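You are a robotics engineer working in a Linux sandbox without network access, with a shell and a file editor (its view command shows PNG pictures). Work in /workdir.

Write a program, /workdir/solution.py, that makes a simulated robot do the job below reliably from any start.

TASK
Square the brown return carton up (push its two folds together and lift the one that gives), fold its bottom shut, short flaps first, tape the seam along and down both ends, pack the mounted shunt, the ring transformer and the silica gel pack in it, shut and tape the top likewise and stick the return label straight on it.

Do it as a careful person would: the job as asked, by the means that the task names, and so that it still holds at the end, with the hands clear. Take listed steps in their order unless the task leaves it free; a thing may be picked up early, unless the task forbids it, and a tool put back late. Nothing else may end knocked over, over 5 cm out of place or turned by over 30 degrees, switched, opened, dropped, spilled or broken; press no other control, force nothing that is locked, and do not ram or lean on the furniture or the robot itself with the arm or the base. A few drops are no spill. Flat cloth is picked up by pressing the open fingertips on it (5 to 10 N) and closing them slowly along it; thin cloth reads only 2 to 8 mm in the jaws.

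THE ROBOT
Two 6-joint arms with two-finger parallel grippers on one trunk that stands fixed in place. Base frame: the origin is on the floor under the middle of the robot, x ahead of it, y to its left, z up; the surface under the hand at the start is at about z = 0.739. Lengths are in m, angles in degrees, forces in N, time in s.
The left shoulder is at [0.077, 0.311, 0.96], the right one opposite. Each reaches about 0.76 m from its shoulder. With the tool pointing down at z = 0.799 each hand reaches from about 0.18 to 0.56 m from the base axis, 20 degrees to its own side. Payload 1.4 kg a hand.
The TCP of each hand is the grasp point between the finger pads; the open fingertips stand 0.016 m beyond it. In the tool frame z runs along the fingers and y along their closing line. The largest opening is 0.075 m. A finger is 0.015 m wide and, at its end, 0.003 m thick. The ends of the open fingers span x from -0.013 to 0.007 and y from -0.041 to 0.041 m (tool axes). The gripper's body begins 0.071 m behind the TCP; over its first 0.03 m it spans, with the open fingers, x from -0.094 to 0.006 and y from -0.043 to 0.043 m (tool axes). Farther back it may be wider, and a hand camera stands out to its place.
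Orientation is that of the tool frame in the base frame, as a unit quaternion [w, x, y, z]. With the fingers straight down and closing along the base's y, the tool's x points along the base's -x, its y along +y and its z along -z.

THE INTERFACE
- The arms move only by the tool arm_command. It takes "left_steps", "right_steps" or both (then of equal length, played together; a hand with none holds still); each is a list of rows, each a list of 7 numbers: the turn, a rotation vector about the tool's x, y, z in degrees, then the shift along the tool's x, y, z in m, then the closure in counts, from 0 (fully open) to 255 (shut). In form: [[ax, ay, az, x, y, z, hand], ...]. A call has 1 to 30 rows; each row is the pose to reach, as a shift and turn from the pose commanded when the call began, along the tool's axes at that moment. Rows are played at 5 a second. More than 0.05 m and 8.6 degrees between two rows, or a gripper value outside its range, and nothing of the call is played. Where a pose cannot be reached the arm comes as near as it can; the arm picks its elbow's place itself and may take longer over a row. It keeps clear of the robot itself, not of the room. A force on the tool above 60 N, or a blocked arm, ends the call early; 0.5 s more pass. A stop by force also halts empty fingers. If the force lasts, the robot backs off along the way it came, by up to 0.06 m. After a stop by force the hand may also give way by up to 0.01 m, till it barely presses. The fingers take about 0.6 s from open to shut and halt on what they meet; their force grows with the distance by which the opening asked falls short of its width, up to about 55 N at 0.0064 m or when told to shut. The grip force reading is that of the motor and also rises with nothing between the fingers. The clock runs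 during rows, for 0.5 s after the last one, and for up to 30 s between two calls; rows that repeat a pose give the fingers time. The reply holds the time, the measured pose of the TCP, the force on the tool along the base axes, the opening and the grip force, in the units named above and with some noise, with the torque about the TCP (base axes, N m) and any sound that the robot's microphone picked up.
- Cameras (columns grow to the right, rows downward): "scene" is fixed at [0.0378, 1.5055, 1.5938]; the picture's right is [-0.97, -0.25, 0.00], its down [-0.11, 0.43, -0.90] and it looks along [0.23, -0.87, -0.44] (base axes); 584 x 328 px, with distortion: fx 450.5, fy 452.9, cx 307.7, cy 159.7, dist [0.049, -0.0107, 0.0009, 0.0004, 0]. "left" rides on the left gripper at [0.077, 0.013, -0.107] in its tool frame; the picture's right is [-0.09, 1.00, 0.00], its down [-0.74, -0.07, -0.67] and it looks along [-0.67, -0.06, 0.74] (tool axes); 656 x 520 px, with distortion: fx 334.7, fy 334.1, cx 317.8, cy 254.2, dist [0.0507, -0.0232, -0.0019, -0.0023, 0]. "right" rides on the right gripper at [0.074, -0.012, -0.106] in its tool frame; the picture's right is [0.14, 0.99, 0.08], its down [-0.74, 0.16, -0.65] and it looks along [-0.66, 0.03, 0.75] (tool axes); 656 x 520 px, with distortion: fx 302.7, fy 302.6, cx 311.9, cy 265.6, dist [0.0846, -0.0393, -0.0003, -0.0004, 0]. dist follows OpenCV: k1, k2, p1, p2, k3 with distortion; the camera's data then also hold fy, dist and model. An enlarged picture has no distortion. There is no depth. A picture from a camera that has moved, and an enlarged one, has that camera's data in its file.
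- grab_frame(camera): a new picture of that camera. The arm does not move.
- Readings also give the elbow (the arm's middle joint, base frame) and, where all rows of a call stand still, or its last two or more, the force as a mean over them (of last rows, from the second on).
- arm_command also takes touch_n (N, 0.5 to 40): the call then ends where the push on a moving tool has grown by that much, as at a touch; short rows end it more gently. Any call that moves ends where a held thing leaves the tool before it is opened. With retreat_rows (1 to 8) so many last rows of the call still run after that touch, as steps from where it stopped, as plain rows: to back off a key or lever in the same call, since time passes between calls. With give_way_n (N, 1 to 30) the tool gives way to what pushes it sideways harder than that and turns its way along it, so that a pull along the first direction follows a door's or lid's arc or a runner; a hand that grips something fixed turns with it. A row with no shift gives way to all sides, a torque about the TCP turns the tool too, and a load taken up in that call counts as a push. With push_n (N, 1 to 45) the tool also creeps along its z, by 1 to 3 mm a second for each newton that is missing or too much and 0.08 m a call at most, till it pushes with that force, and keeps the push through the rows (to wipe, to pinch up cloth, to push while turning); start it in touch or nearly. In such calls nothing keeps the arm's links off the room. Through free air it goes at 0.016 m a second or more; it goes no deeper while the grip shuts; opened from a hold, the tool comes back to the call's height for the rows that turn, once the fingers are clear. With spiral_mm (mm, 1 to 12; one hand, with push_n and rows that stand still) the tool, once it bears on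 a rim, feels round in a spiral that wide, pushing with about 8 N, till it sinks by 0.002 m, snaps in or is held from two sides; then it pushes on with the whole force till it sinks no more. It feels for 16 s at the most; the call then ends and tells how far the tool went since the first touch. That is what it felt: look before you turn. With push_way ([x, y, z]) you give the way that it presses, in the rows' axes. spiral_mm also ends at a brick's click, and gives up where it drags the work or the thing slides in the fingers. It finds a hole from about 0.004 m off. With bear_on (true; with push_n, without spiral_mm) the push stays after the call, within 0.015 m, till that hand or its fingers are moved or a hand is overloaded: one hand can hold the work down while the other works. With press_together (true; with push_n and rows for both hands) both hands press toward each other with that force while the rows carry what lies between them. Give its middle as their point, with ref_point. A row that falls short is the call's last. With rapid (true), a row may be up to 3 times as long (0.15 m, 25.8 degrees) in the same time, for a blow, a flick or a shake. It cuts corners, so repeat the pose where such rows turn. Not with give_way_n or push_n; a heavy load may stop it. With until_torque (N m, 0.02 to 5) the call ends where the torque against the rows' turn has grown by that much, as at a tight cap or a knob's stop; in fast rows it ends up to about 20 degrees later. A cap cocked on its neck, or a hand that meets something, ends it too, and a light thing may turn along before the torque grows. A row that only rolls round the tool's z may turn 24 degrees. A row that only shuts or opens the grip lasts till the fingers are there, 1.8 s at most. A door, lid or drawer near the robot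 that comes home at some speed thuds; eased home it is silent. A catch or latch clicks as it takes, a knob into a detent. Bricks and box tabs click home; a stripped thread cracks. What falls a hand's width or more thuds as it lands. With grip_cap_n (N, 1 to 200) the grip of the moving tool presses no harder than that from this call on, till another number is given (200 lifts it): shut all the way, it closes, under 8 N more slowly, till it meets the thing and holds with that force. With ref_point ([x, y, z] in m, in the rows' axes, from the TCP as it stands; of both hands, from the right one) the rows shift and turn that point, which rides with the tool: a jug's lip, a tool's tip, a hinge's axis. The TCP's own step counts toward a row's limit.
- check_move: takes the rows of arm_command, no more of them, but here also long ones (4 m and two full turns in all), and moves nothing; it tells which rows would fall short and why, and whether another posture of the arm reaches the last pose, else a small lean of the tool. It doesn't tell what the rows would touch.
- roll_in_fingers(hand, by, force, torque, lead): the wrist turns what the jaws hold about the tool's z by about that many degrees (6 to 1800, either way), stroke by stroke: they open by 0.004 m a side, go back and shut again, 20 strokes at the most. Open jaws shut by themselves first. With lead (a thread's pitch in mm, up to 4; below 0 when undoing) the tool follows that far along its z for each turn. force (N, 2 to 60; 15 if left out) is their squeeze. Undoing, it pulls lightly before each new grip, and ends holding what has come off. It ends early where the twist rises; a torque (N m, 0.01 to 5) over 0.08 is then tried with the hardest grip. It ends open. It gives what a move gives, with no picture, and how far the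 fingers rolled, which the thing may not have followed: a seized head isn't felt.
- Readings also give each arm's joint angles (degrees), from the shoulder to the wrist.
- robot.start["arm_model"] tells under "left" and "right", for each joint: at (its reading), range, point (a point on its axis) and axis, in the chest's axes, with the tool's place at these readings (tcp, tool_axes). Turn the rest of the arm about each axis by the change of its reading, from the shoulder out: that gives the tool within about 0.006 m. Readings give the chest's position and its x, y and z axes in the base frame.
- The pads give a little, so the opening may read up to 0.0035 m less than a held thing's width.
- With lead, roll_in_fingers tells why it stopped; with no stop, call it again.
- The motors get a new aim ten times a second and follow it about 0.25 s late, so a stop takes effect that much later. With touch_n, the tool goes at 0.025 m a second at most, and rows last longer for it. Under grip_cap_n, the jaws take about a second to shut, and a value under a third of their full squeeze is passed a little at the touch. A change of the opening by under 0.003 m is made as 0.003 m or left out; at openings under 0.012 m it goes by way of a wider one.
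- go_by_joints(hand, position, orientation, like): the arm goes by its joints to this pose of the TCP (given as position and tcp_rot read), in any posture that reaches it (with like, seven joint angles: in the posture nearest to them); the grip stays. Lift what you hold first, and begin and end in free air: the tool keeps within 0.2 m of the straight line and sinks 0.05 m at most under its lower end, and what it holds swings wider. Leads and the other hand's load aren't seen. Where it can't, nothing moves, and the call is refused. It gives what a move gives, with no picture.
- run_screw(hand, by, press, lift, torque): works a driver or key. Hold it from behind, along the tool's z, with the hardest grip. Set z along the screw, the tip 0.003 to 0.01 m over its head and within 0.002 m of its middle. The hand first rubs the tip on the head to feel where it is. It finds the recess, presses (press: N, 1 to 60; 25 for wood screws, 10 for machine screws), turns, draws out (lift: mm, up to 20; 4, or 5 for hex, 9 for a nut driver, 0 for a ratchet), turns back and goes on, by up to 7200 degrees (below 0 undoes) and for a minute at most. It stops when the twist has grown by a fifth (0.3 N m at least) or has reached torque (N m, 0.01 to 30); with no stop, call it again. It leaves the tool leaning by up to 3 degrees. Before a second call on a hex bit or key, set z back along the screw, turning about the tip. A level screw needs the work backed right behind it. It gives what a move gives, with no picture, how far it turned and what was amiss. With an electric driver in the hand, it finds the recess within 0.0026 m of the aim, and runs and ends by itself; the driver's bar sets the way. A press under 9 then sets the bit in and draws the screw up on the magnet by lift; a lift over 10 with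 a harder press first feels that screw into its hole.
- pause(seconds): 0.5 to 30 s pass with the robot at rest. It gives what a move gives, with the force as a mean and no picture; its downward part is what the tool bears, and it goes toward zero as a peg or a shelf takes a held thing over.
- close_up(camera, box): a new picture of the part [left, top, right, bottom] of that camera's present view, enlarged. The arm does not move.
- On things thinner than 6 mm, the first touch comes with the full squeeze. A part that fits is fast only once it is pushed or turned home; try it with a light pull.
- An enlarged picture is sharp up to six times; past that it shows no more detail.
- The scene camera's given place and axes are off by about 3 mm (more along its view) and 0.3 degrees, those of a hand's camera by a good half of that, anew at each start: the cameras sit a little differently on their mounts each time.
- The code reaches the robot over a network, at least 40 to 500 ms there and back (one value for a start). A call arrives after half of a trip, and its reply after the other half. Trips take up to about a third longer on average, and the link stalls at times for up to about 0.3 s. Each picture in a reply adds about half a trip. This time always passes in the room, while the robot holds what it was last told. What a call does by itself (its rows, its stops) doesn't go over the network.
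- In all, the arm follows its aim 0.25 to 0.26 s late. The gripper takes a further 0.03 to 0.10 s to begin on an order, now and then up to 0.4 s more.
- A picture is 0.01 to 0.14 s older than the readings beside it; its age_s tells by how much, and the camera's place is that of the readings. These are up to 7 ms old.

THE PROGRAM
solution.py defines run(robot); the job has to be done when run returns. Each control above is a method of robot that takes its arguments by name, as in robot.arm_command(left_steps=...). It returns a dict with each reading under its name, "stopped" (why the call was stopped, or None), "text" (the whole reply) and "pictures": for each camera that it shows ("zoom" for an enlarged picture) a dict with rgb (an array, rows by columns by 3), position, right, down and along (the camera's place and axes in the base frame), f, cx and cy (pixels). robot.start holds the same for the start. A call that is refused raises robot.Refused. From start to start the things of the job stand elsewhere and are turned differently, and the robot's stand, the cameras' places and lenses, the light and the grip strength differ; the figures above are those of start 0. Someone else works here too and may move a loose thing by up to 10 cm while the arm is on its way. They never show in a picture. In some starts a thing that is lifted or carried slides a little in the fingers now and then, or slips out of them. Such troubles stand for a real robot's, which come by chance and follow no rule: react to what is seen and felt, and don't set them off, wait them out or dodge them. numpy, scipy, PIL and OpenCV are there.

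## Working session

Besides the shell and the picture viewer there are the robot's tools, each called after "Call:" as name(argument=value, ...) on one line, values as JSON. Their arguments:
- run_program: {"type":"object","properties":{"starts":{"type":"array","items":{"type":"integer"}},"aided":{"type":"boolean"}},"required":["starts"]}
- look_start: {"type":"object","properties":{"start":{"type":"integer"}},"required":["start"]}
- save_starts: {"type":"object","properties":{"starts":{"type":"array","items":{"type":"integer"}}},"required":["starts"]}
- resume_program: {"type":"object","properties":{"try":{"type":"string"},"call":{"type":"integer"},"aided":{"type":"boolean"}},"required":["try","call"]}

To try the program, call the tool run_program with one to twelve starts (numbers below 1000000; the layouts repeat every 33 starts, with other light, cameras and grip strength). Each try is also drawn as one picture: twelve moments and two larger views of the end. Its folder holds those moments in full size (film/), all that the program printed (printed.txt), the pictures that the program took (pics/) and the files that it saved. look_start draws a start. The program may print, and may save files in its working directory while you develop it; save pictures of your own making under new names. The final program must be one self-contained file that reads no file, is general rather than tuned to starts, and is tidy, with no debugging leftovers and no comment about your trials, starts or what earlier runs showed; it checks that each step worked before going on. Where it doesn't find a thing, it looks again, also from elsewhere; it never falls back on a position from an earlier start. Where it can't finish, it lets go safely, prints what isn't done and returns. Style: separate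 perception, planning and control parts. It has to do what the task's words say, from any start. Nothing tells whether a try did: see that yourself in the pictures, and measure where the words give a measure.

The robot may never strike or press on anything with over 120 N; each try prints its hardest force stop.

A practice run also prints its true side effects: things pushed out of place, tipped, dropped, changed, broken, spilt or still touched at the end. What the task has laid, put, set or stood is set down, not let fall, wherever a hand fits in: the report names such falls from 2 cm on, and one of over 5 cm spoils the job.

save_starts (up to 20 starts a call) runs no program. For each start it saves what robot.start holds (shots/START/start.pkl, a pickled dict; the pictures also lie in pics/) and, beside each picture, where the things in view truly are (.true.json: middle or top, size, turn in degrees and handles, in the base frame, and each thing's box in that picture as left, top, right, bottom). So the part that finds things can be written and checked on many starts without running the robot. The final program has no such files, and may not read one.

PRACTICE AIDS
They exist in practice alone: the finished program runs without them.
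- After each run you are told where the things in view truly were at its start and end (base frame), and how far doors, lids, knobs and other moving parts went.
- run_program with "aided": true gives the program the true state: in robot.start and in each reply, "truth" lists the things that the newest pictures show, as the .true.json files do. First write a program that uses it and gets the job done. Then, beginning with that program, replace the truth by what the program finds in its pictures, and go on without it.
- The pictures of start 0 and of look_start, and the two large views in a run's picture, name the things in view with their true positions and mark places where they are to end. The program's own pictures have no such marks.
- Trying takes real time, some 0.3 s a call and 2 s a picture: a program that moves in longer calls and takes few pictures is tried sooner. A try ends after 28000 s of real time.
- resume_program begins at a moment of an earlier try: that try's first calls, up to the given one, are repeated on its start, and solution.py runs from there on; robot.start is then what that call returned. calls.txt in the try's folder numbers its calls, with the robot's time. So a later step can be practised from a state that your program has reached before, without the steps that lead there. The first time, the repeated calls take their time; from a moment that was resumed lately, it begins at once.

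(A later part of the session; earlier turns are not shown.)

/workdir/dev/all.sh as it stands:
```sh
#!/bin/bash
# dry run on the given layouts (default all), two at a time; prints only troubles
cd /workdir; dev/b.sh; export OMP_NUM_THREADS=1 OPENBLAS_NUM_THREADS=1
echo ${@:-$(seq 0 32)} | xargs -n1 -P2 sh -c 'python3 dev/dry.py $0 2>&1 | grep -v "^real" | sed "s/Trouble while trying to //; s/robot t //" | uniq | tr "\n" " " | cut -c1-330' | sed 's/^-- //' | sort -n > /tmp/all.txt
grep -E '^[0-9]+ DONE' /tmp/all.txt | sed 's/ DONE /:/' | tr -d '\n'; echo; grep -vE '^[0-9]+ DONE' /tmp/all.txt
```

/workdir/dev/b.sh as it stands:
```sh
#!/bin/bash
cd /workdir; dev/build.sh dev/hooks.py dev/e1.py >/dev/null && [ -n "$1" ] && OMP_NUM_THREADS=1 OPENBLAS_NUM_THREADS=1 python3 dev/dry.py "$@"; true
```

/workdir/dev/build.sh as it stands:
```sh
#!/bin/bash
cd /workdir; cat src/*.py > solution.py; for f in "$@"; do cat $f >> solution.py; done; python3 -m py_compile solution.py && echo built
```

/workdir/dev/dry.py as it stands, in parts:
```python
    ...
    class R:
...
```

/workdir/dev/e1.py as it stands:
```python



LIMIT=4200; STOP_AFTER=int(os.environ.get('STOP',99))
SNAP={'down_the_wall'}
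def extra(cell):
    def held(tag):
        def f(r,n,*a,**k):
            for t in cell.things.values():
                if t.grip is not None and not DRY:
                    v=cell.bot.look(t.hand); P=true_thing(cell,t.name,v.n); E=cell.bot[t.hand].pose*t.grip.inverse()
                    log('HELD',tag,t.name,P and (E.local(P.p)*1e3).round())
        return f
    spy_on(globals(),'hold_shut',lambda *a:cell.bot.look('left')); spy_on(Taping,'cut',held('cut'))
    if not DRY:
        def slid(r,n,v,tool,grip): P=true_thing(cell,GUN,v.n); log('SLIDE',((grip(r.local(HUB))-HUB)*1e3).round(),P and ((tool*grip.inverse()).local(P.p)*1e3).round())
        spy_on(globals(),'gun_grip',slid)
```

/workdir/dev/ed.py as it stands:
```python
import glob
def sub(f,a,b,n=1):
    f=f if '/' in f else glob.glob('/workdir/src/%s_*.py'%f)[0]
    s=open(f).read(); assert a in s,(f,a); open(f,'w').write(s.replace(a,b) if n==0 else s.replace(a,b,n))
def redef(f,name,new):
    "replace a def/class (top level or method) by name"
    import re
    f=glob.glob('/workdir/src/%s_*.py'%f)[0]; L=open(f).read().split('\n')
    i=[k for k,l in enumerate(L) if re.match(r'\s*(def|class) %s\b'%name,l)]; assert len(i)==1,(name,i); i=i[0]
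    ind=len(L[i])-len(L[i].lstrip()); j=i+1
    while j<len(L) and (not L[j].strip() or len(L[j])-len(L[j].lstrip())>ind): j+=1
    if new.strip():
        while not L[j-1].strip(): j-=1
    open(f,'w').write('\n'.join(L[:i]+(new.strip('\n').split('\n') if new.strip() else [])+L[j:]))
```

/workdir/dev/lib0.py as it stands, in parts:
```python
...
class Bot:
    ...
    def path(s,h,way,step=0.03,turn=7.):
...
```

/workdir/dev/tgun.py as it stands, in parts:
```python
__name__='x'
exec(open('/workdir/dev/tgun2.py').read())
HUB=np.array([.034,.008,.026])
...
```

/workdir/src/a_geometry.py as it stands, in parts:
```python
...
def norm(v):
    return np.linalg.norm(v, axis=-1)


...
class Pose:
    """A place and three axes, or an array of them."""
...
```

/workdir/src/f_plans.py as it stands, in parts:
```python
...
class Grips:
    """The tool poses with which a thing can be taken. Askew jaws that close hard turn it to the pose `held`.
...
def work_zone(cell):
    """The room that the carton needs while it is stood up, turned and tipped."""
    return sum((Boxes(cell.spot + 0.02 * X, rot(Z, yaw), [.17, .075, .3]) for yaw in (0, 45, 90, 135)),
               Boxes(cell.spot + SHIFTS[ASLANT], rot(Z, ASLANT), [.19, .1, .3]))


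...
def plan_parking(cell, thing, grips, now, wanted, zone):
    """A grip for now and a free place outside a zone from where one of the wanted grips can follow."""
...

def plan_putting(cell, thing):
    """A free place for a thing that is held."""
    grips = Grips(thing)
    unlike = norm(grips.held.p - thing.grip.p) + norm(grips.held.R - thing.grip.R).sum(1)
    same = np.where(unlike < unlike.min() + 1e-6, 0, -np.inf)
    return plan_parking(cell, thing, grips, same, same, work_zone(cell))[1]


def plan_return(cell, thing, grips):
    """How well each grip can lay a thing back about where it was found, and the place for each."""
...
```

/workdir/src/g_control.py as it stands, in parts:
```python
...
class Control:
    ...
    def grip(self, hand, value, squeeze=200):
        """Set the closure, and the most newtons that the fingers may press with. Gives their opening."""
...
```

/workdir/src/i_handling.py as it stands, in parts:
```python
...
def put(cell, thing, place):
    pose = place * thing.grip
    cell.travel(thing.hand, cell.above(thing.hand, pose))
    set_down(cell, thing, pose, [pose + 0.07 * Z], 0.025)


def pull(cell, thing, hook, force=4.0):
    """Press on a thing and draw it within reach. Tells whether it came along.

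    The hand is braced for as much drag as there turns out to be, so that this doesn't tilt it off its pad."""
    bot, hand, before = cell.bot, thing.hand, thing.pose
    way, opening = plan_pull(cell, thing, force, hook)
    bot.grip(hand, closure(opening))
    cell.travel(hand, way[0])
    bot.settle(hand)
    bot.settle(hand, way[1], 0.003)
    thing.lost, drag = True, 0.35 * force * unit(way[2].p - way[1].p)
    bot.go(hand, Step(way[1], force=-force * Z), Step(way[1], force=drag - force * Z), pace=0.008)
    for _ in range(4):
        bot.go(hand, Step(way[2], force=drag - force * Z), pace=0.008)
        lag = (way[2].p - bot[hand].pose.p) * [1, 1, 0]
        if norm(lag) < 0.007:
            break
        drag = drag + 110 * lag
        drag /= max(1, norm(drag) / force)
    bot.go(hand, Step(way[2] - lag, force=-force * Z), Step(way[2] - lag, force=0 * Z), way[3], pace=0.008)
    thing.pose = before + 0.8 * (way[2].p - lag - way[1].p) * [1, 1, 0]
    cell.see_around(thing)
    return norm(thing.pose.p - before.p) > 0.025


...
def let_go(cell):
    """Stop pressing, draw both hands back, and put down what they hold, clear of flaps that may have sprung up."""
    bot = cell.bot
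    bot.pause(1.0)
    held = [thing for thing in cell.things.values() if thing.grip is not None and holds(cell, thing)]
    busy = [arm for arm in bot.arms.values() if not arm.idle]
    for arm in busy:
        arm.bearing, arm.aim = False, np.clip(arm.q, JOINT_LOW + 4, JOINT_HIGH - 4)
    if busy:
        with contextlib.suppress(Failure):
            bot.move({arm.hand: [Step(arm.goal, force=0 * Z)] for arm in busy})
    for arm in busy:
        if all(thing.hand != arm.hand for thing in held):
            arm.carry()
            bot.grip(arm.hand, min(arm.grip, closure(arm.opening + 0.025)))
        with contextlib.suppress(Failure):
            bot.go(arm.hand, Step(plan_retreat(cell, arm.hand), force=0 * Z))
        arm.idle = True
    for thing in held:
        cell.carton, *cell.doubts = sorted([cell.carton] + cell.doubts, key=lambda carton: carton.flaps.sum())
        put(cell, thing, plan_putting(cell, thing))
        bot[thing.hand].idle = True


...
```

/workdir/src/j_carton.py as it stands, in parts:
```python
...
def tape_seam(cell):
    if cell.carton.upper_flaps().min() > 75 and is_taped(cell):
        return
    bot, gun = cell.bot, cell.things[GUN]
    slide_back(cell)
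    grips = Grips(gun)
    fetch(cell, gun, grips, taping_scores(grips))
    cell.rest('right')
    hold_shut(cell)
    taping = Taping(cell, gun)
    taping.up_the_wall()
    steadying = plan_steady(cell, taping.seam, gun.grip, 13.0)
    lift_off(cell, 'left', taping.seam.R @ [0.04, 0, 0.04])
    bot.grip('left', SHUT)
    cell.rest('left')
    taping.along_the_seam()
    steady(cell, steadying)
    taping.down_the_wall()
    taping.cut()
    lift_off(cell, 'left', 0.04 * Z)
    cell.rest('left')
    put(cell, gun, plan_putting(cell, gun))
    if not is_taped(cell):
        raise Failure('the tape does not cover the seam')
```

```bash
cd /workdir && cat > /tmp/e.py <<'EOF'
import sys; sys.path.insert(0,'/workdir/dev')
from ed import *
redef('f','plan_putting','''
def plan_putting(cell, thing):
    """The grip with which a held thing can be laid down, and a free place. The table turns back what has sagged."""
    grips = Grips(thing)
    unlike = norm(grips.held.p - thing.grip.p) + norm(grips.held.R - thing.grip.R).sum(1)
    same = np.where(unlike < unlike.min() + 1e-6, 0, -np.inf)
    k, place = plan_parking(cell, thing, grips, same, same, work_zone(cell))
    return Pose(thing.grip.p, grips.held.R[k]), place
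''')
sub('i','''def pull(cell, thing, hook, force=4.0):''','''def put_aside(cell, thing):
    thing.grip, place = plan_putting(cell, thing)
    put(cell, thing, place)


def pull(cell, thing, hook, force=4.0):''')
sub('i','put(cell, thing, plan_putting(cell, thing))','put_aside(cell, thing)')
sub('j','put(cell, gun, plan_putting(cell, gun))','put_aside(cell, gun)')
EOF
python3 /tmp/e.py; grep -n "plan_putting" src/*.py dev/*.py; for s in "-40" "0.06,-10,0,-25" ; do SLIDE=$s timeout 250 dev/b.sh 17 5 8; done; python3 dev/unused.py
```

```text
src/f_plans.py:125:def plan_putting(cell, thing):
src/i_handling.py:74:    thing.grip, place = plan_putting(cell, thing)
-- 17 INJECT -40.0 [ -7.  -0. -60.] lean 50
Trouble while trying to tape the bottom: the tape gun has slid in the fingers.
DONE
real 35 cpu 36
robot t 1569
-- 5 INJECT -40.0 [ -7.  -0. -60.] lean 50
Trouble while trying to tape the bottom: the tape gun has slid in the fingers.
DONE
real 35 cpu 70
robot t 1686
-- 8 INJECT -40.0 [ -7.  -0. -60.] lean 50
Trouble while trying to tape the bottom: the tape gun has slid in the fingers.
DONE
real 37 cpu 108
robot t 1675
-- 17 INJECT 0.06 [60. -0. -0.] lean 10
Trouble while trying to tape the bottom: the tape gun has slid in the fingers.
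INJECT -10.0 [  2.  -0. -15.] lean 20
Trouble while trying to tape the bottom: the tape gun has slid in the fingers.
INJECT -25.0 [  1.  -0. -38.] lean 35
Trouble while trying to tape the bottom: the tape gun has slid in the fingers.
DONE
real 39 cpu 39
robot t 1735
-- 5 INJECT 0.06 [60. -0. -0.] lean 10
Trouble while trying to tape the bottom: the tape gun has slid in the fingers.
INJECT -10.0 [  2.  -0. -15.] lean 20
Trouble while trying to tape the bottom: the tape gun has slid in the fingers.
INJECT -25.0 [  1.  -0. -38.] lean 35
Trouble while trying to tape the bottom: the tape gun has slid in the fingers.
DONE
real 36 cpu 76
robot t 1821
-- 8 INJECT 0.06 [60. -0. -0.] lean 10
Trouble while trying to tape the bottom: the tape gun has slid in the fingers.
INJECT -10.0 [  2.  -0. -15.] lean 20
Trouble while trying to tape the bottom: the tape gun has slid in the fingers.
INJECT -25.0 [  1.  -0. -38.] lean 35
Trouble while trying to tape the bottom: the tape gun has slid in the fingers.
Trouble while trying to fold the long top flaps: a pose is out of the left arm's reach.
DONE
real 41 cpu 117
robot t 1809
unused ['run']
3235 lines; >120: 0 >130: 0 max 120
[]
['geometry', 'models of the arms and of the carton', 'perception: pictures and edge fitting', 'perception: finding things on the table', "perception: the carton's state", 'planning: clearance and ways', 'planning: the moves of the job', 'control: soft arms in true coordinates', 'control: getting about and looking round', 'control: handling loose things', 'control: working on the carton', 'the job']
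```

```bash
cd /workdir && cat dev/x.py; echo ------; cat dev/hooks.py | head -120; echo -----; cat dev/replay.py; grep -n "left the tool" runs/089_start314/calls.txt | head; wc -l runs/089_start314/calls.txt; sed -n 1,5p runs/089_start314/calls.txt | cut -c1-200
```

```text
_extra=extra
def extra(cell):
    _extra(cell)
    if DRY or int(cell.bot.robot.start['pictures']['left']['f']*10)%3==0:
        G=globals(); sb=G['slide_back']; done=set(); print('EXPERIMENT: carton is dragged off before taping')
        def slide_back(c):
            if c.carton.upper_end not in done:
                done.add(c.carton.upper_end); drag_carton(c,c.carton.middle+[-.02,.055,0],-20.)
            sb(c)
        G['slide_back']=slide_back
------


# ---- dev hooks
import pickle, io, os, time, traceback, sys
np.set_printoptions(precision=3,suppress=True,linewidth=190,legacy="1.25")
DRY=__name__=='sol'; CELL=[None]; RESUME={}; STOP_AFTER=99; LIMIT=1e9; SNAP=set(); TRIES=None; KEEP=[]
_print=print
def print(*a,**k):
    e=sys.exc_info()[1]
    if e is not None and not isinstance(e,Failure) and 'file' not in k: _print('EXC',repr(e)[:80],[(f.name,f.lineno) for f in traceback.extract_tb(e.__traceback__) if f.name!='w'][1:9])
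    if 'file' not in k and CELL[0] and str(a[0]).startswith('Trouble'): log('TROUBLE',*a)
    _print(*a,**k)
class TimeLimit(BaseException): pass
def log(*a):
    spy=CELL[0].bot.robot
    with open('log.txt','a') as f: print('%d t%.0f'%(spy.n,spy.time),*a,file=f)
class Spy:
    def __init__(s,robot):
        s.r=robot; s.start=robot.start; s.Refused=robot.Refused; s.truth={}; s.fresh={}; s.n=0; s.log=[]; s.time=0; s.said={}; s.note(robot.start)
        s.scene=robot.start.get('pictures',{}).get('scene')
    def note(s,o):
        if o.get('truth') is not None and o.get('pictures'):
            s.fresh={t['name'].replace('brown return carton ',''):dict(t,n=s.n) for t in o['truth']}; s.truth.update(s.fresh)
        s.time=o.get('time',s.time)
        if not s.n: return o
        for k in o:
            if k not in('text','pictures','truth','stopped') and not k.startswith(('left_','right_','chest','time','arm_model','taken')) and 'allow a turn' not in k and 'of its own' not in k and 'stopped in row' not in k and 'stops so far' not in k: log('NOTE',k[:100],str(o[k])[:120])
        if o.get('stopped'): log('STOP',o['stopped'][:150])
        return o
    def __getattr__(s,k):
        f=getattr(s.r,k)
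        def g(**kw):
            if s.time>LIMIT: raise TimeLimit()
            s.n+=1; o=s.note(f(**kw)); s.log.append((s.n,k,[x.name for x in traceback.extract_stack() if x.name not in('g','w','run','attempt')][-7:],kw,{a:b for a,b in o.items() if a not in('pictures','truth')})); return o
        return g
class _P(pickle.Pickler):
    def persistent_id(s,o):
        if isinstance(o,Spy): return '@robot'
        if isinstance(o,Build): return '#'+[k for k,b in BUILDS.items() if b is o][0]
        if isinstance(o,type) and globals().get(o.__name__) is o and o.__module__==Spy.__module__: return o.__name__
def dump(o,name):
    with open(name,'wb') as f: _P(f).dump(o)
def undump(path,spy=None):
    class U(pickle.Unpickler):
        def persistent_load(s,k): return spy if k=='@robot' else BUILDS[k[1:]] if k[0]=='#' else globals()[k]
    return U(open(path,'rb')).load()
def checkpoint(cell,k):
    spy=cell.bot.robot; cell.bot.pause(0.5); dump((cell,k,spy.truth,spy.n,spy.scene),'%d.ckpt'%k)
    pickle.dump(spy.log,open('log.pkl','wb'))
    with open('ckpts.txt','a') as f: print(k,spy.n,spy.time,*cell.bot['left'].q,*cell.bot['right'].q,file=f)
PANEL_NAMES=['brown return carton','right wall','back wall','left wall']+[w+' '+e+' flap' for e in('bottom','top') for w in('front','right','back','left')]
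TRUE_NAME={GUN:'red tape gun'}
def true_carton(cell,since=0):
    spy=cell.bot.robot; F={k:t for k,t in spy.truth.items() if t['n']>=since}
    ks=[i for i,k in enumerate(PANEL_NAMES) if k in F]
    if len(ks)<3: return None
    op=[F[k]['now'] if k!='back wall' else 180-F[k]['now'] for k in PANEL_NAMES[1:4] if k in F]; op=op[0] if op else spy.truth['left wall']['now']
    fl=np.array([spy.truth.get(k,{}).get('now',0.) for k in PANEL_NAMES[4:]]); A=carton_panels(op,fl).C[ks]; B=np.array([F[PANEL_NAMES[i]]['centre'] for i in ks])
    R=Rotation.align_vectors(B-B.mean(0),A-A.mean(0))[0].as_matrix()
    return Carton(getattr(cell,'gauge',Pose())*Pose(B.mean(0)-R@A.mean(0),R),op,fl)
def true_thing(cell,name,since=0):
    T=cell.bot.robot.truth.get(TRUE_NAME.get(name,name))
    if not T or T['n']<since: return None
    P=getattr(cell,'gauge',Pose())*Pose(T['centre'],rot(Z,T['yaw']))
    return P*Pose(-.008*Y) if name==RING else P
def cs(c): return '%s yaw %.0f up %s op %.0f fl %s'%(c.middle.round(3),heading(c.pose.R[:,0]),c.upper_end,c.opening,c.flaps.round().astype(int))
def cerr(c,t): return 'no truth' if t is None else 'ERR %s r %s op %.1f fl %s'%(((c.middle-t.middle)*1e3).round().astype(int),turn_vector(c.pose.R@t.pose.R.T).round(1),c.opening-t.opening,(c.flaps-t.flaps).round().astype(int))
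def terr(cell,name,pose,since):
    t=true_thing(cell,name,since); return 'no truth' if t is None else 'ERR %s %.1f'%(((pose.p-t.p)*1e3).round()[:2],wrap(heading(pose.R[:,0])-heading(t.R[:,0]),180 if name in(SHUNT,SILICA) else 360))
def slim(v): return dict(camera=v.camera,jpg=cv2.imencode('.png',v.rgb)[1],f=v.f,c=v.c,dist=v.dist,pose=v.pose,free=cv2.imencode('.png',v.free)[1],grey=v.grey,tint=v.tint,joints=v.joints)
def fat(d):
    v=View(d['camera'],dict(rgb=cv2.imdecode(d['jpg'],1),f=d['f'][0],fy=d['f'][1],cx=d['c'][0],cy=d['c'][1],dist=d['dist']),d['pose'],d['joints']); v.free=cv2.imdecode(d['free'],0); v.balance(d['grey'],d['tint']); return v
def snap(tag,at=None,r=.25,cam='scene'):
    cell=CELL[0]; spy=cell.bot.robot
    if DRY: return
    if cam=='scene':
        c=spy.scene; v=View('scene',c,camera_pose(c)); p=cell.carton.middle+.03*Z if at is None else at; H,W=c['rgb'].shape[:2]
        u,w=v.project(p); k=min(W/2-1,(H/2-1)/.7,c['f']/v.depth(p)*r); u=np.clip(u,k,W-1-k); w=np.clip(w,k*.7,H-1-k*.7)
        o=spy.close_up(camera='scene',box=[int(a) for a in(u-k,w-k*.7,u+k,w+k*.7)])['pictures']['zoom']
    else: o=spy.grab_frame(camera=cam)['pictures'][cam]
    cv2.imwrite('snap_%04d_%s.jpg'%(spy.n,tag),o['rgb'][...,::-1]); t=true_carton(cell,spy.n); log('SNAP',tag,cs(t) if t else '')
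def spy_on(owner,name,after=None,before=None):
    f=owner[name] if isinstance(owner,dict) else getattr(owner,name)
    def w(*a,**k):
        n=CELL[0].bot.robot.n+1
        if before: before(*a,**k)
        try: r=f(*a,**k)
        except Failure as e: log('FAIL',name,e); raise
        if after: after(r,n,*a,**k)
        if name in SNAP: snap(name)
        return r
    if isinstance(owner,dict): owner[name]=w
    else: setattr(owner,name,w)
def exerted(self):
    """The force that the joints' springs put on the working point."""
    per_newton = self.twist(np.tile(self.q, (3, 1)), np.eye(3), self.point).T
    wound = self.told_joints() - self.q + JOINT_BIAS - self.twist(self.q, self.weight * Z, self.middle)
    band = friction_band(self.q)
    return np.linalg.lstsq(per_newton / band[:, None], wound / band - self.drag, rcond=None)[0]
_read=Arm.read
def _read2(s,reply):
    before=getattr(s,'q',None); _read(s,reply); s.felt=np.array(reply[s.hand+'_force'])
    s.drag=np.zeros(6) if before is None else np.where(np.abs(s.q-before)>.3,np.sign(s.q-before),s.drag)
Arm.read=_read2; Arm.exerted=exerted
def install():
    G=globals()
    def looked(v,n,bot,cam,box=None):
        v.n=n
        if not DRY: dump((slim(v),CELL[0].carton,true_carton(CELL[0],n),{k:true_thing(CELL[0],k,n) for k in BUILDS},{h:(bot[h].pose,bot[h].opening) for h in HANDS},CELL[0].things),'view_%04d.pkl'%n)
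    spy_on(Control,'look',looked)
    def gauge(r,n,cell,*a):
        cell.gauge=Pose(); t=true_carton(cell)
        if t: cell.gauge=cell.carton.pose*t.pose.inverse()
        log('CAL',len(cell.bot.calibration.sightings),cerr(cell.carton,t))
    if not DRY: spy_on(Workcell,'calibrate',gauge)
    spy_on(Workcell,'lay_out',lambda r,n,c,d,h,l:log('DESK',d.p,heading(d.R[:,0]),h,'leaflet',l.p))
    spy_on(G,'find_flat_carton',lambda r,n,*a:log('FLAT',r and cerr(Carton(r),true_carton(CELL[0]))))
    spy_on(G,'fit_carton',lambda r,n,views,*a,**k:log('FIT',[v.n for v in views],'%.2f/%d'%(r[1].share,r[1].count),cerr(r[0],true_carton(CELL[0],views[0].n))))
    spy_on(Workcell,'see_carton',lambda r,n,c,*a,**k:log('CARTON',cs(c.carton)))
    def sighted(tag,name,s,views): log(tag,name,[v.n for v in views[-2:]],s and '%s %.0f m %.2f v %.2f s %.2f %s'%(s.pose.p[:2],heading(s.pose.R[:,0]),s.match,s.visible,s.scale,terr(CELL[0],name,s.pose,0)))
-----

def run(robot):
    "REPLAY=(dir, first, last, rows per part, ckpt): repeats logged calls in parts with snaps"
    d,a,b,per,ck=REPLAY; d='/workdir/runs/'+d; spy=Spy(robot)
    cell,_,_,_,spy.scene=undump(d+'/%d.ckpt'%ck,spy); CELL[0]=cell; spy.n=1000
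    for k,f,st,kw,o in pickle.load(open(d+'/log.pkl','rb')):
        if not a<=k<=b or f in('grab_frame','close_up'): continue
        if f!='arm_command': getattr(spy,f)(**kw); continue
        rows={h:kw.pop(h+'_steps') for h in HANDS if h+'_steps' in kw}; base={h:Pose() for h in rows}
        for i in range(0,len(list(rows.values())[0]),per):
            part={}
            for h,r in rows.items():
                P=[Pose(x[3:6],turn_matrix(x[:3])) for x in r[i:i+per]]
                part[h+'_steps']=[[*map(float,turn_vector((base[h].inverse()*p).R)),*map(float,(base[h].inverse()*p).p),x[6]] for p,x in zip(P,r[i:i+per])]; base[h]=P[-1]
            cell.bot._take(spy.arm_command(**part,**kw)); snap('r%d_%d'%(k,i),**SNAPAT)
            log('   ',*['%s %s F%s w%.1f'%(h[0],(cell.bot[h].pose(TIP)*1e3).round(1),cell.bot[h].felt.round(),cell.bot[h].opening*1e3) for h in HANDS])
395 runs/089_start314/calls.txt
1 0.9 s go_by_joints
2 2.7 s arm_command
3 3.7 s go_by_joints
4 5.5 s arm_command
5 9.1 s arm_command
```

```bash
cd /workdir && timeout 570 dev/all.sh $(seq 0 16)
```

```text
0:1553 1:1496 2:1520 3:1516 4:1506 5:1683 6:1573 7:1480 8:1584 9:1621 10:1500 11:1516 12:1527 13:1537 14:1590 15:1494 16:1545 
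```

```bash
cd /workdir && timeout 570 dev/all.sh $(seq 17 32)
```

```text
17:1482 18:1508 19:1570 20:1588 21:1503 22:1499 23:1566 24:1544 25:1492 26:1604 27:1695 28:1568 29:1533 30:1471 31:1615 32:1546 
```

```bash
cd /workdir && rm -rf bak/src090 && cp -r src bak/src090 && dev/b.sh && tail -3 solution.py | cut -c1-150; df -h /workdir | tail -1
```

```text
    if not DRY:
        def slid(r,n,v,tool,grip): P=true_thing(cell,GUN,v.n); log('SLIDE',((grip(r.local(HUB))-HUB)*1e3).round(),P and ((tool*grip.inverse()).local(P
        spy_on(globals(),'gun_grip',slid)
/dev/vda        252G   26G   56G  32% /
```

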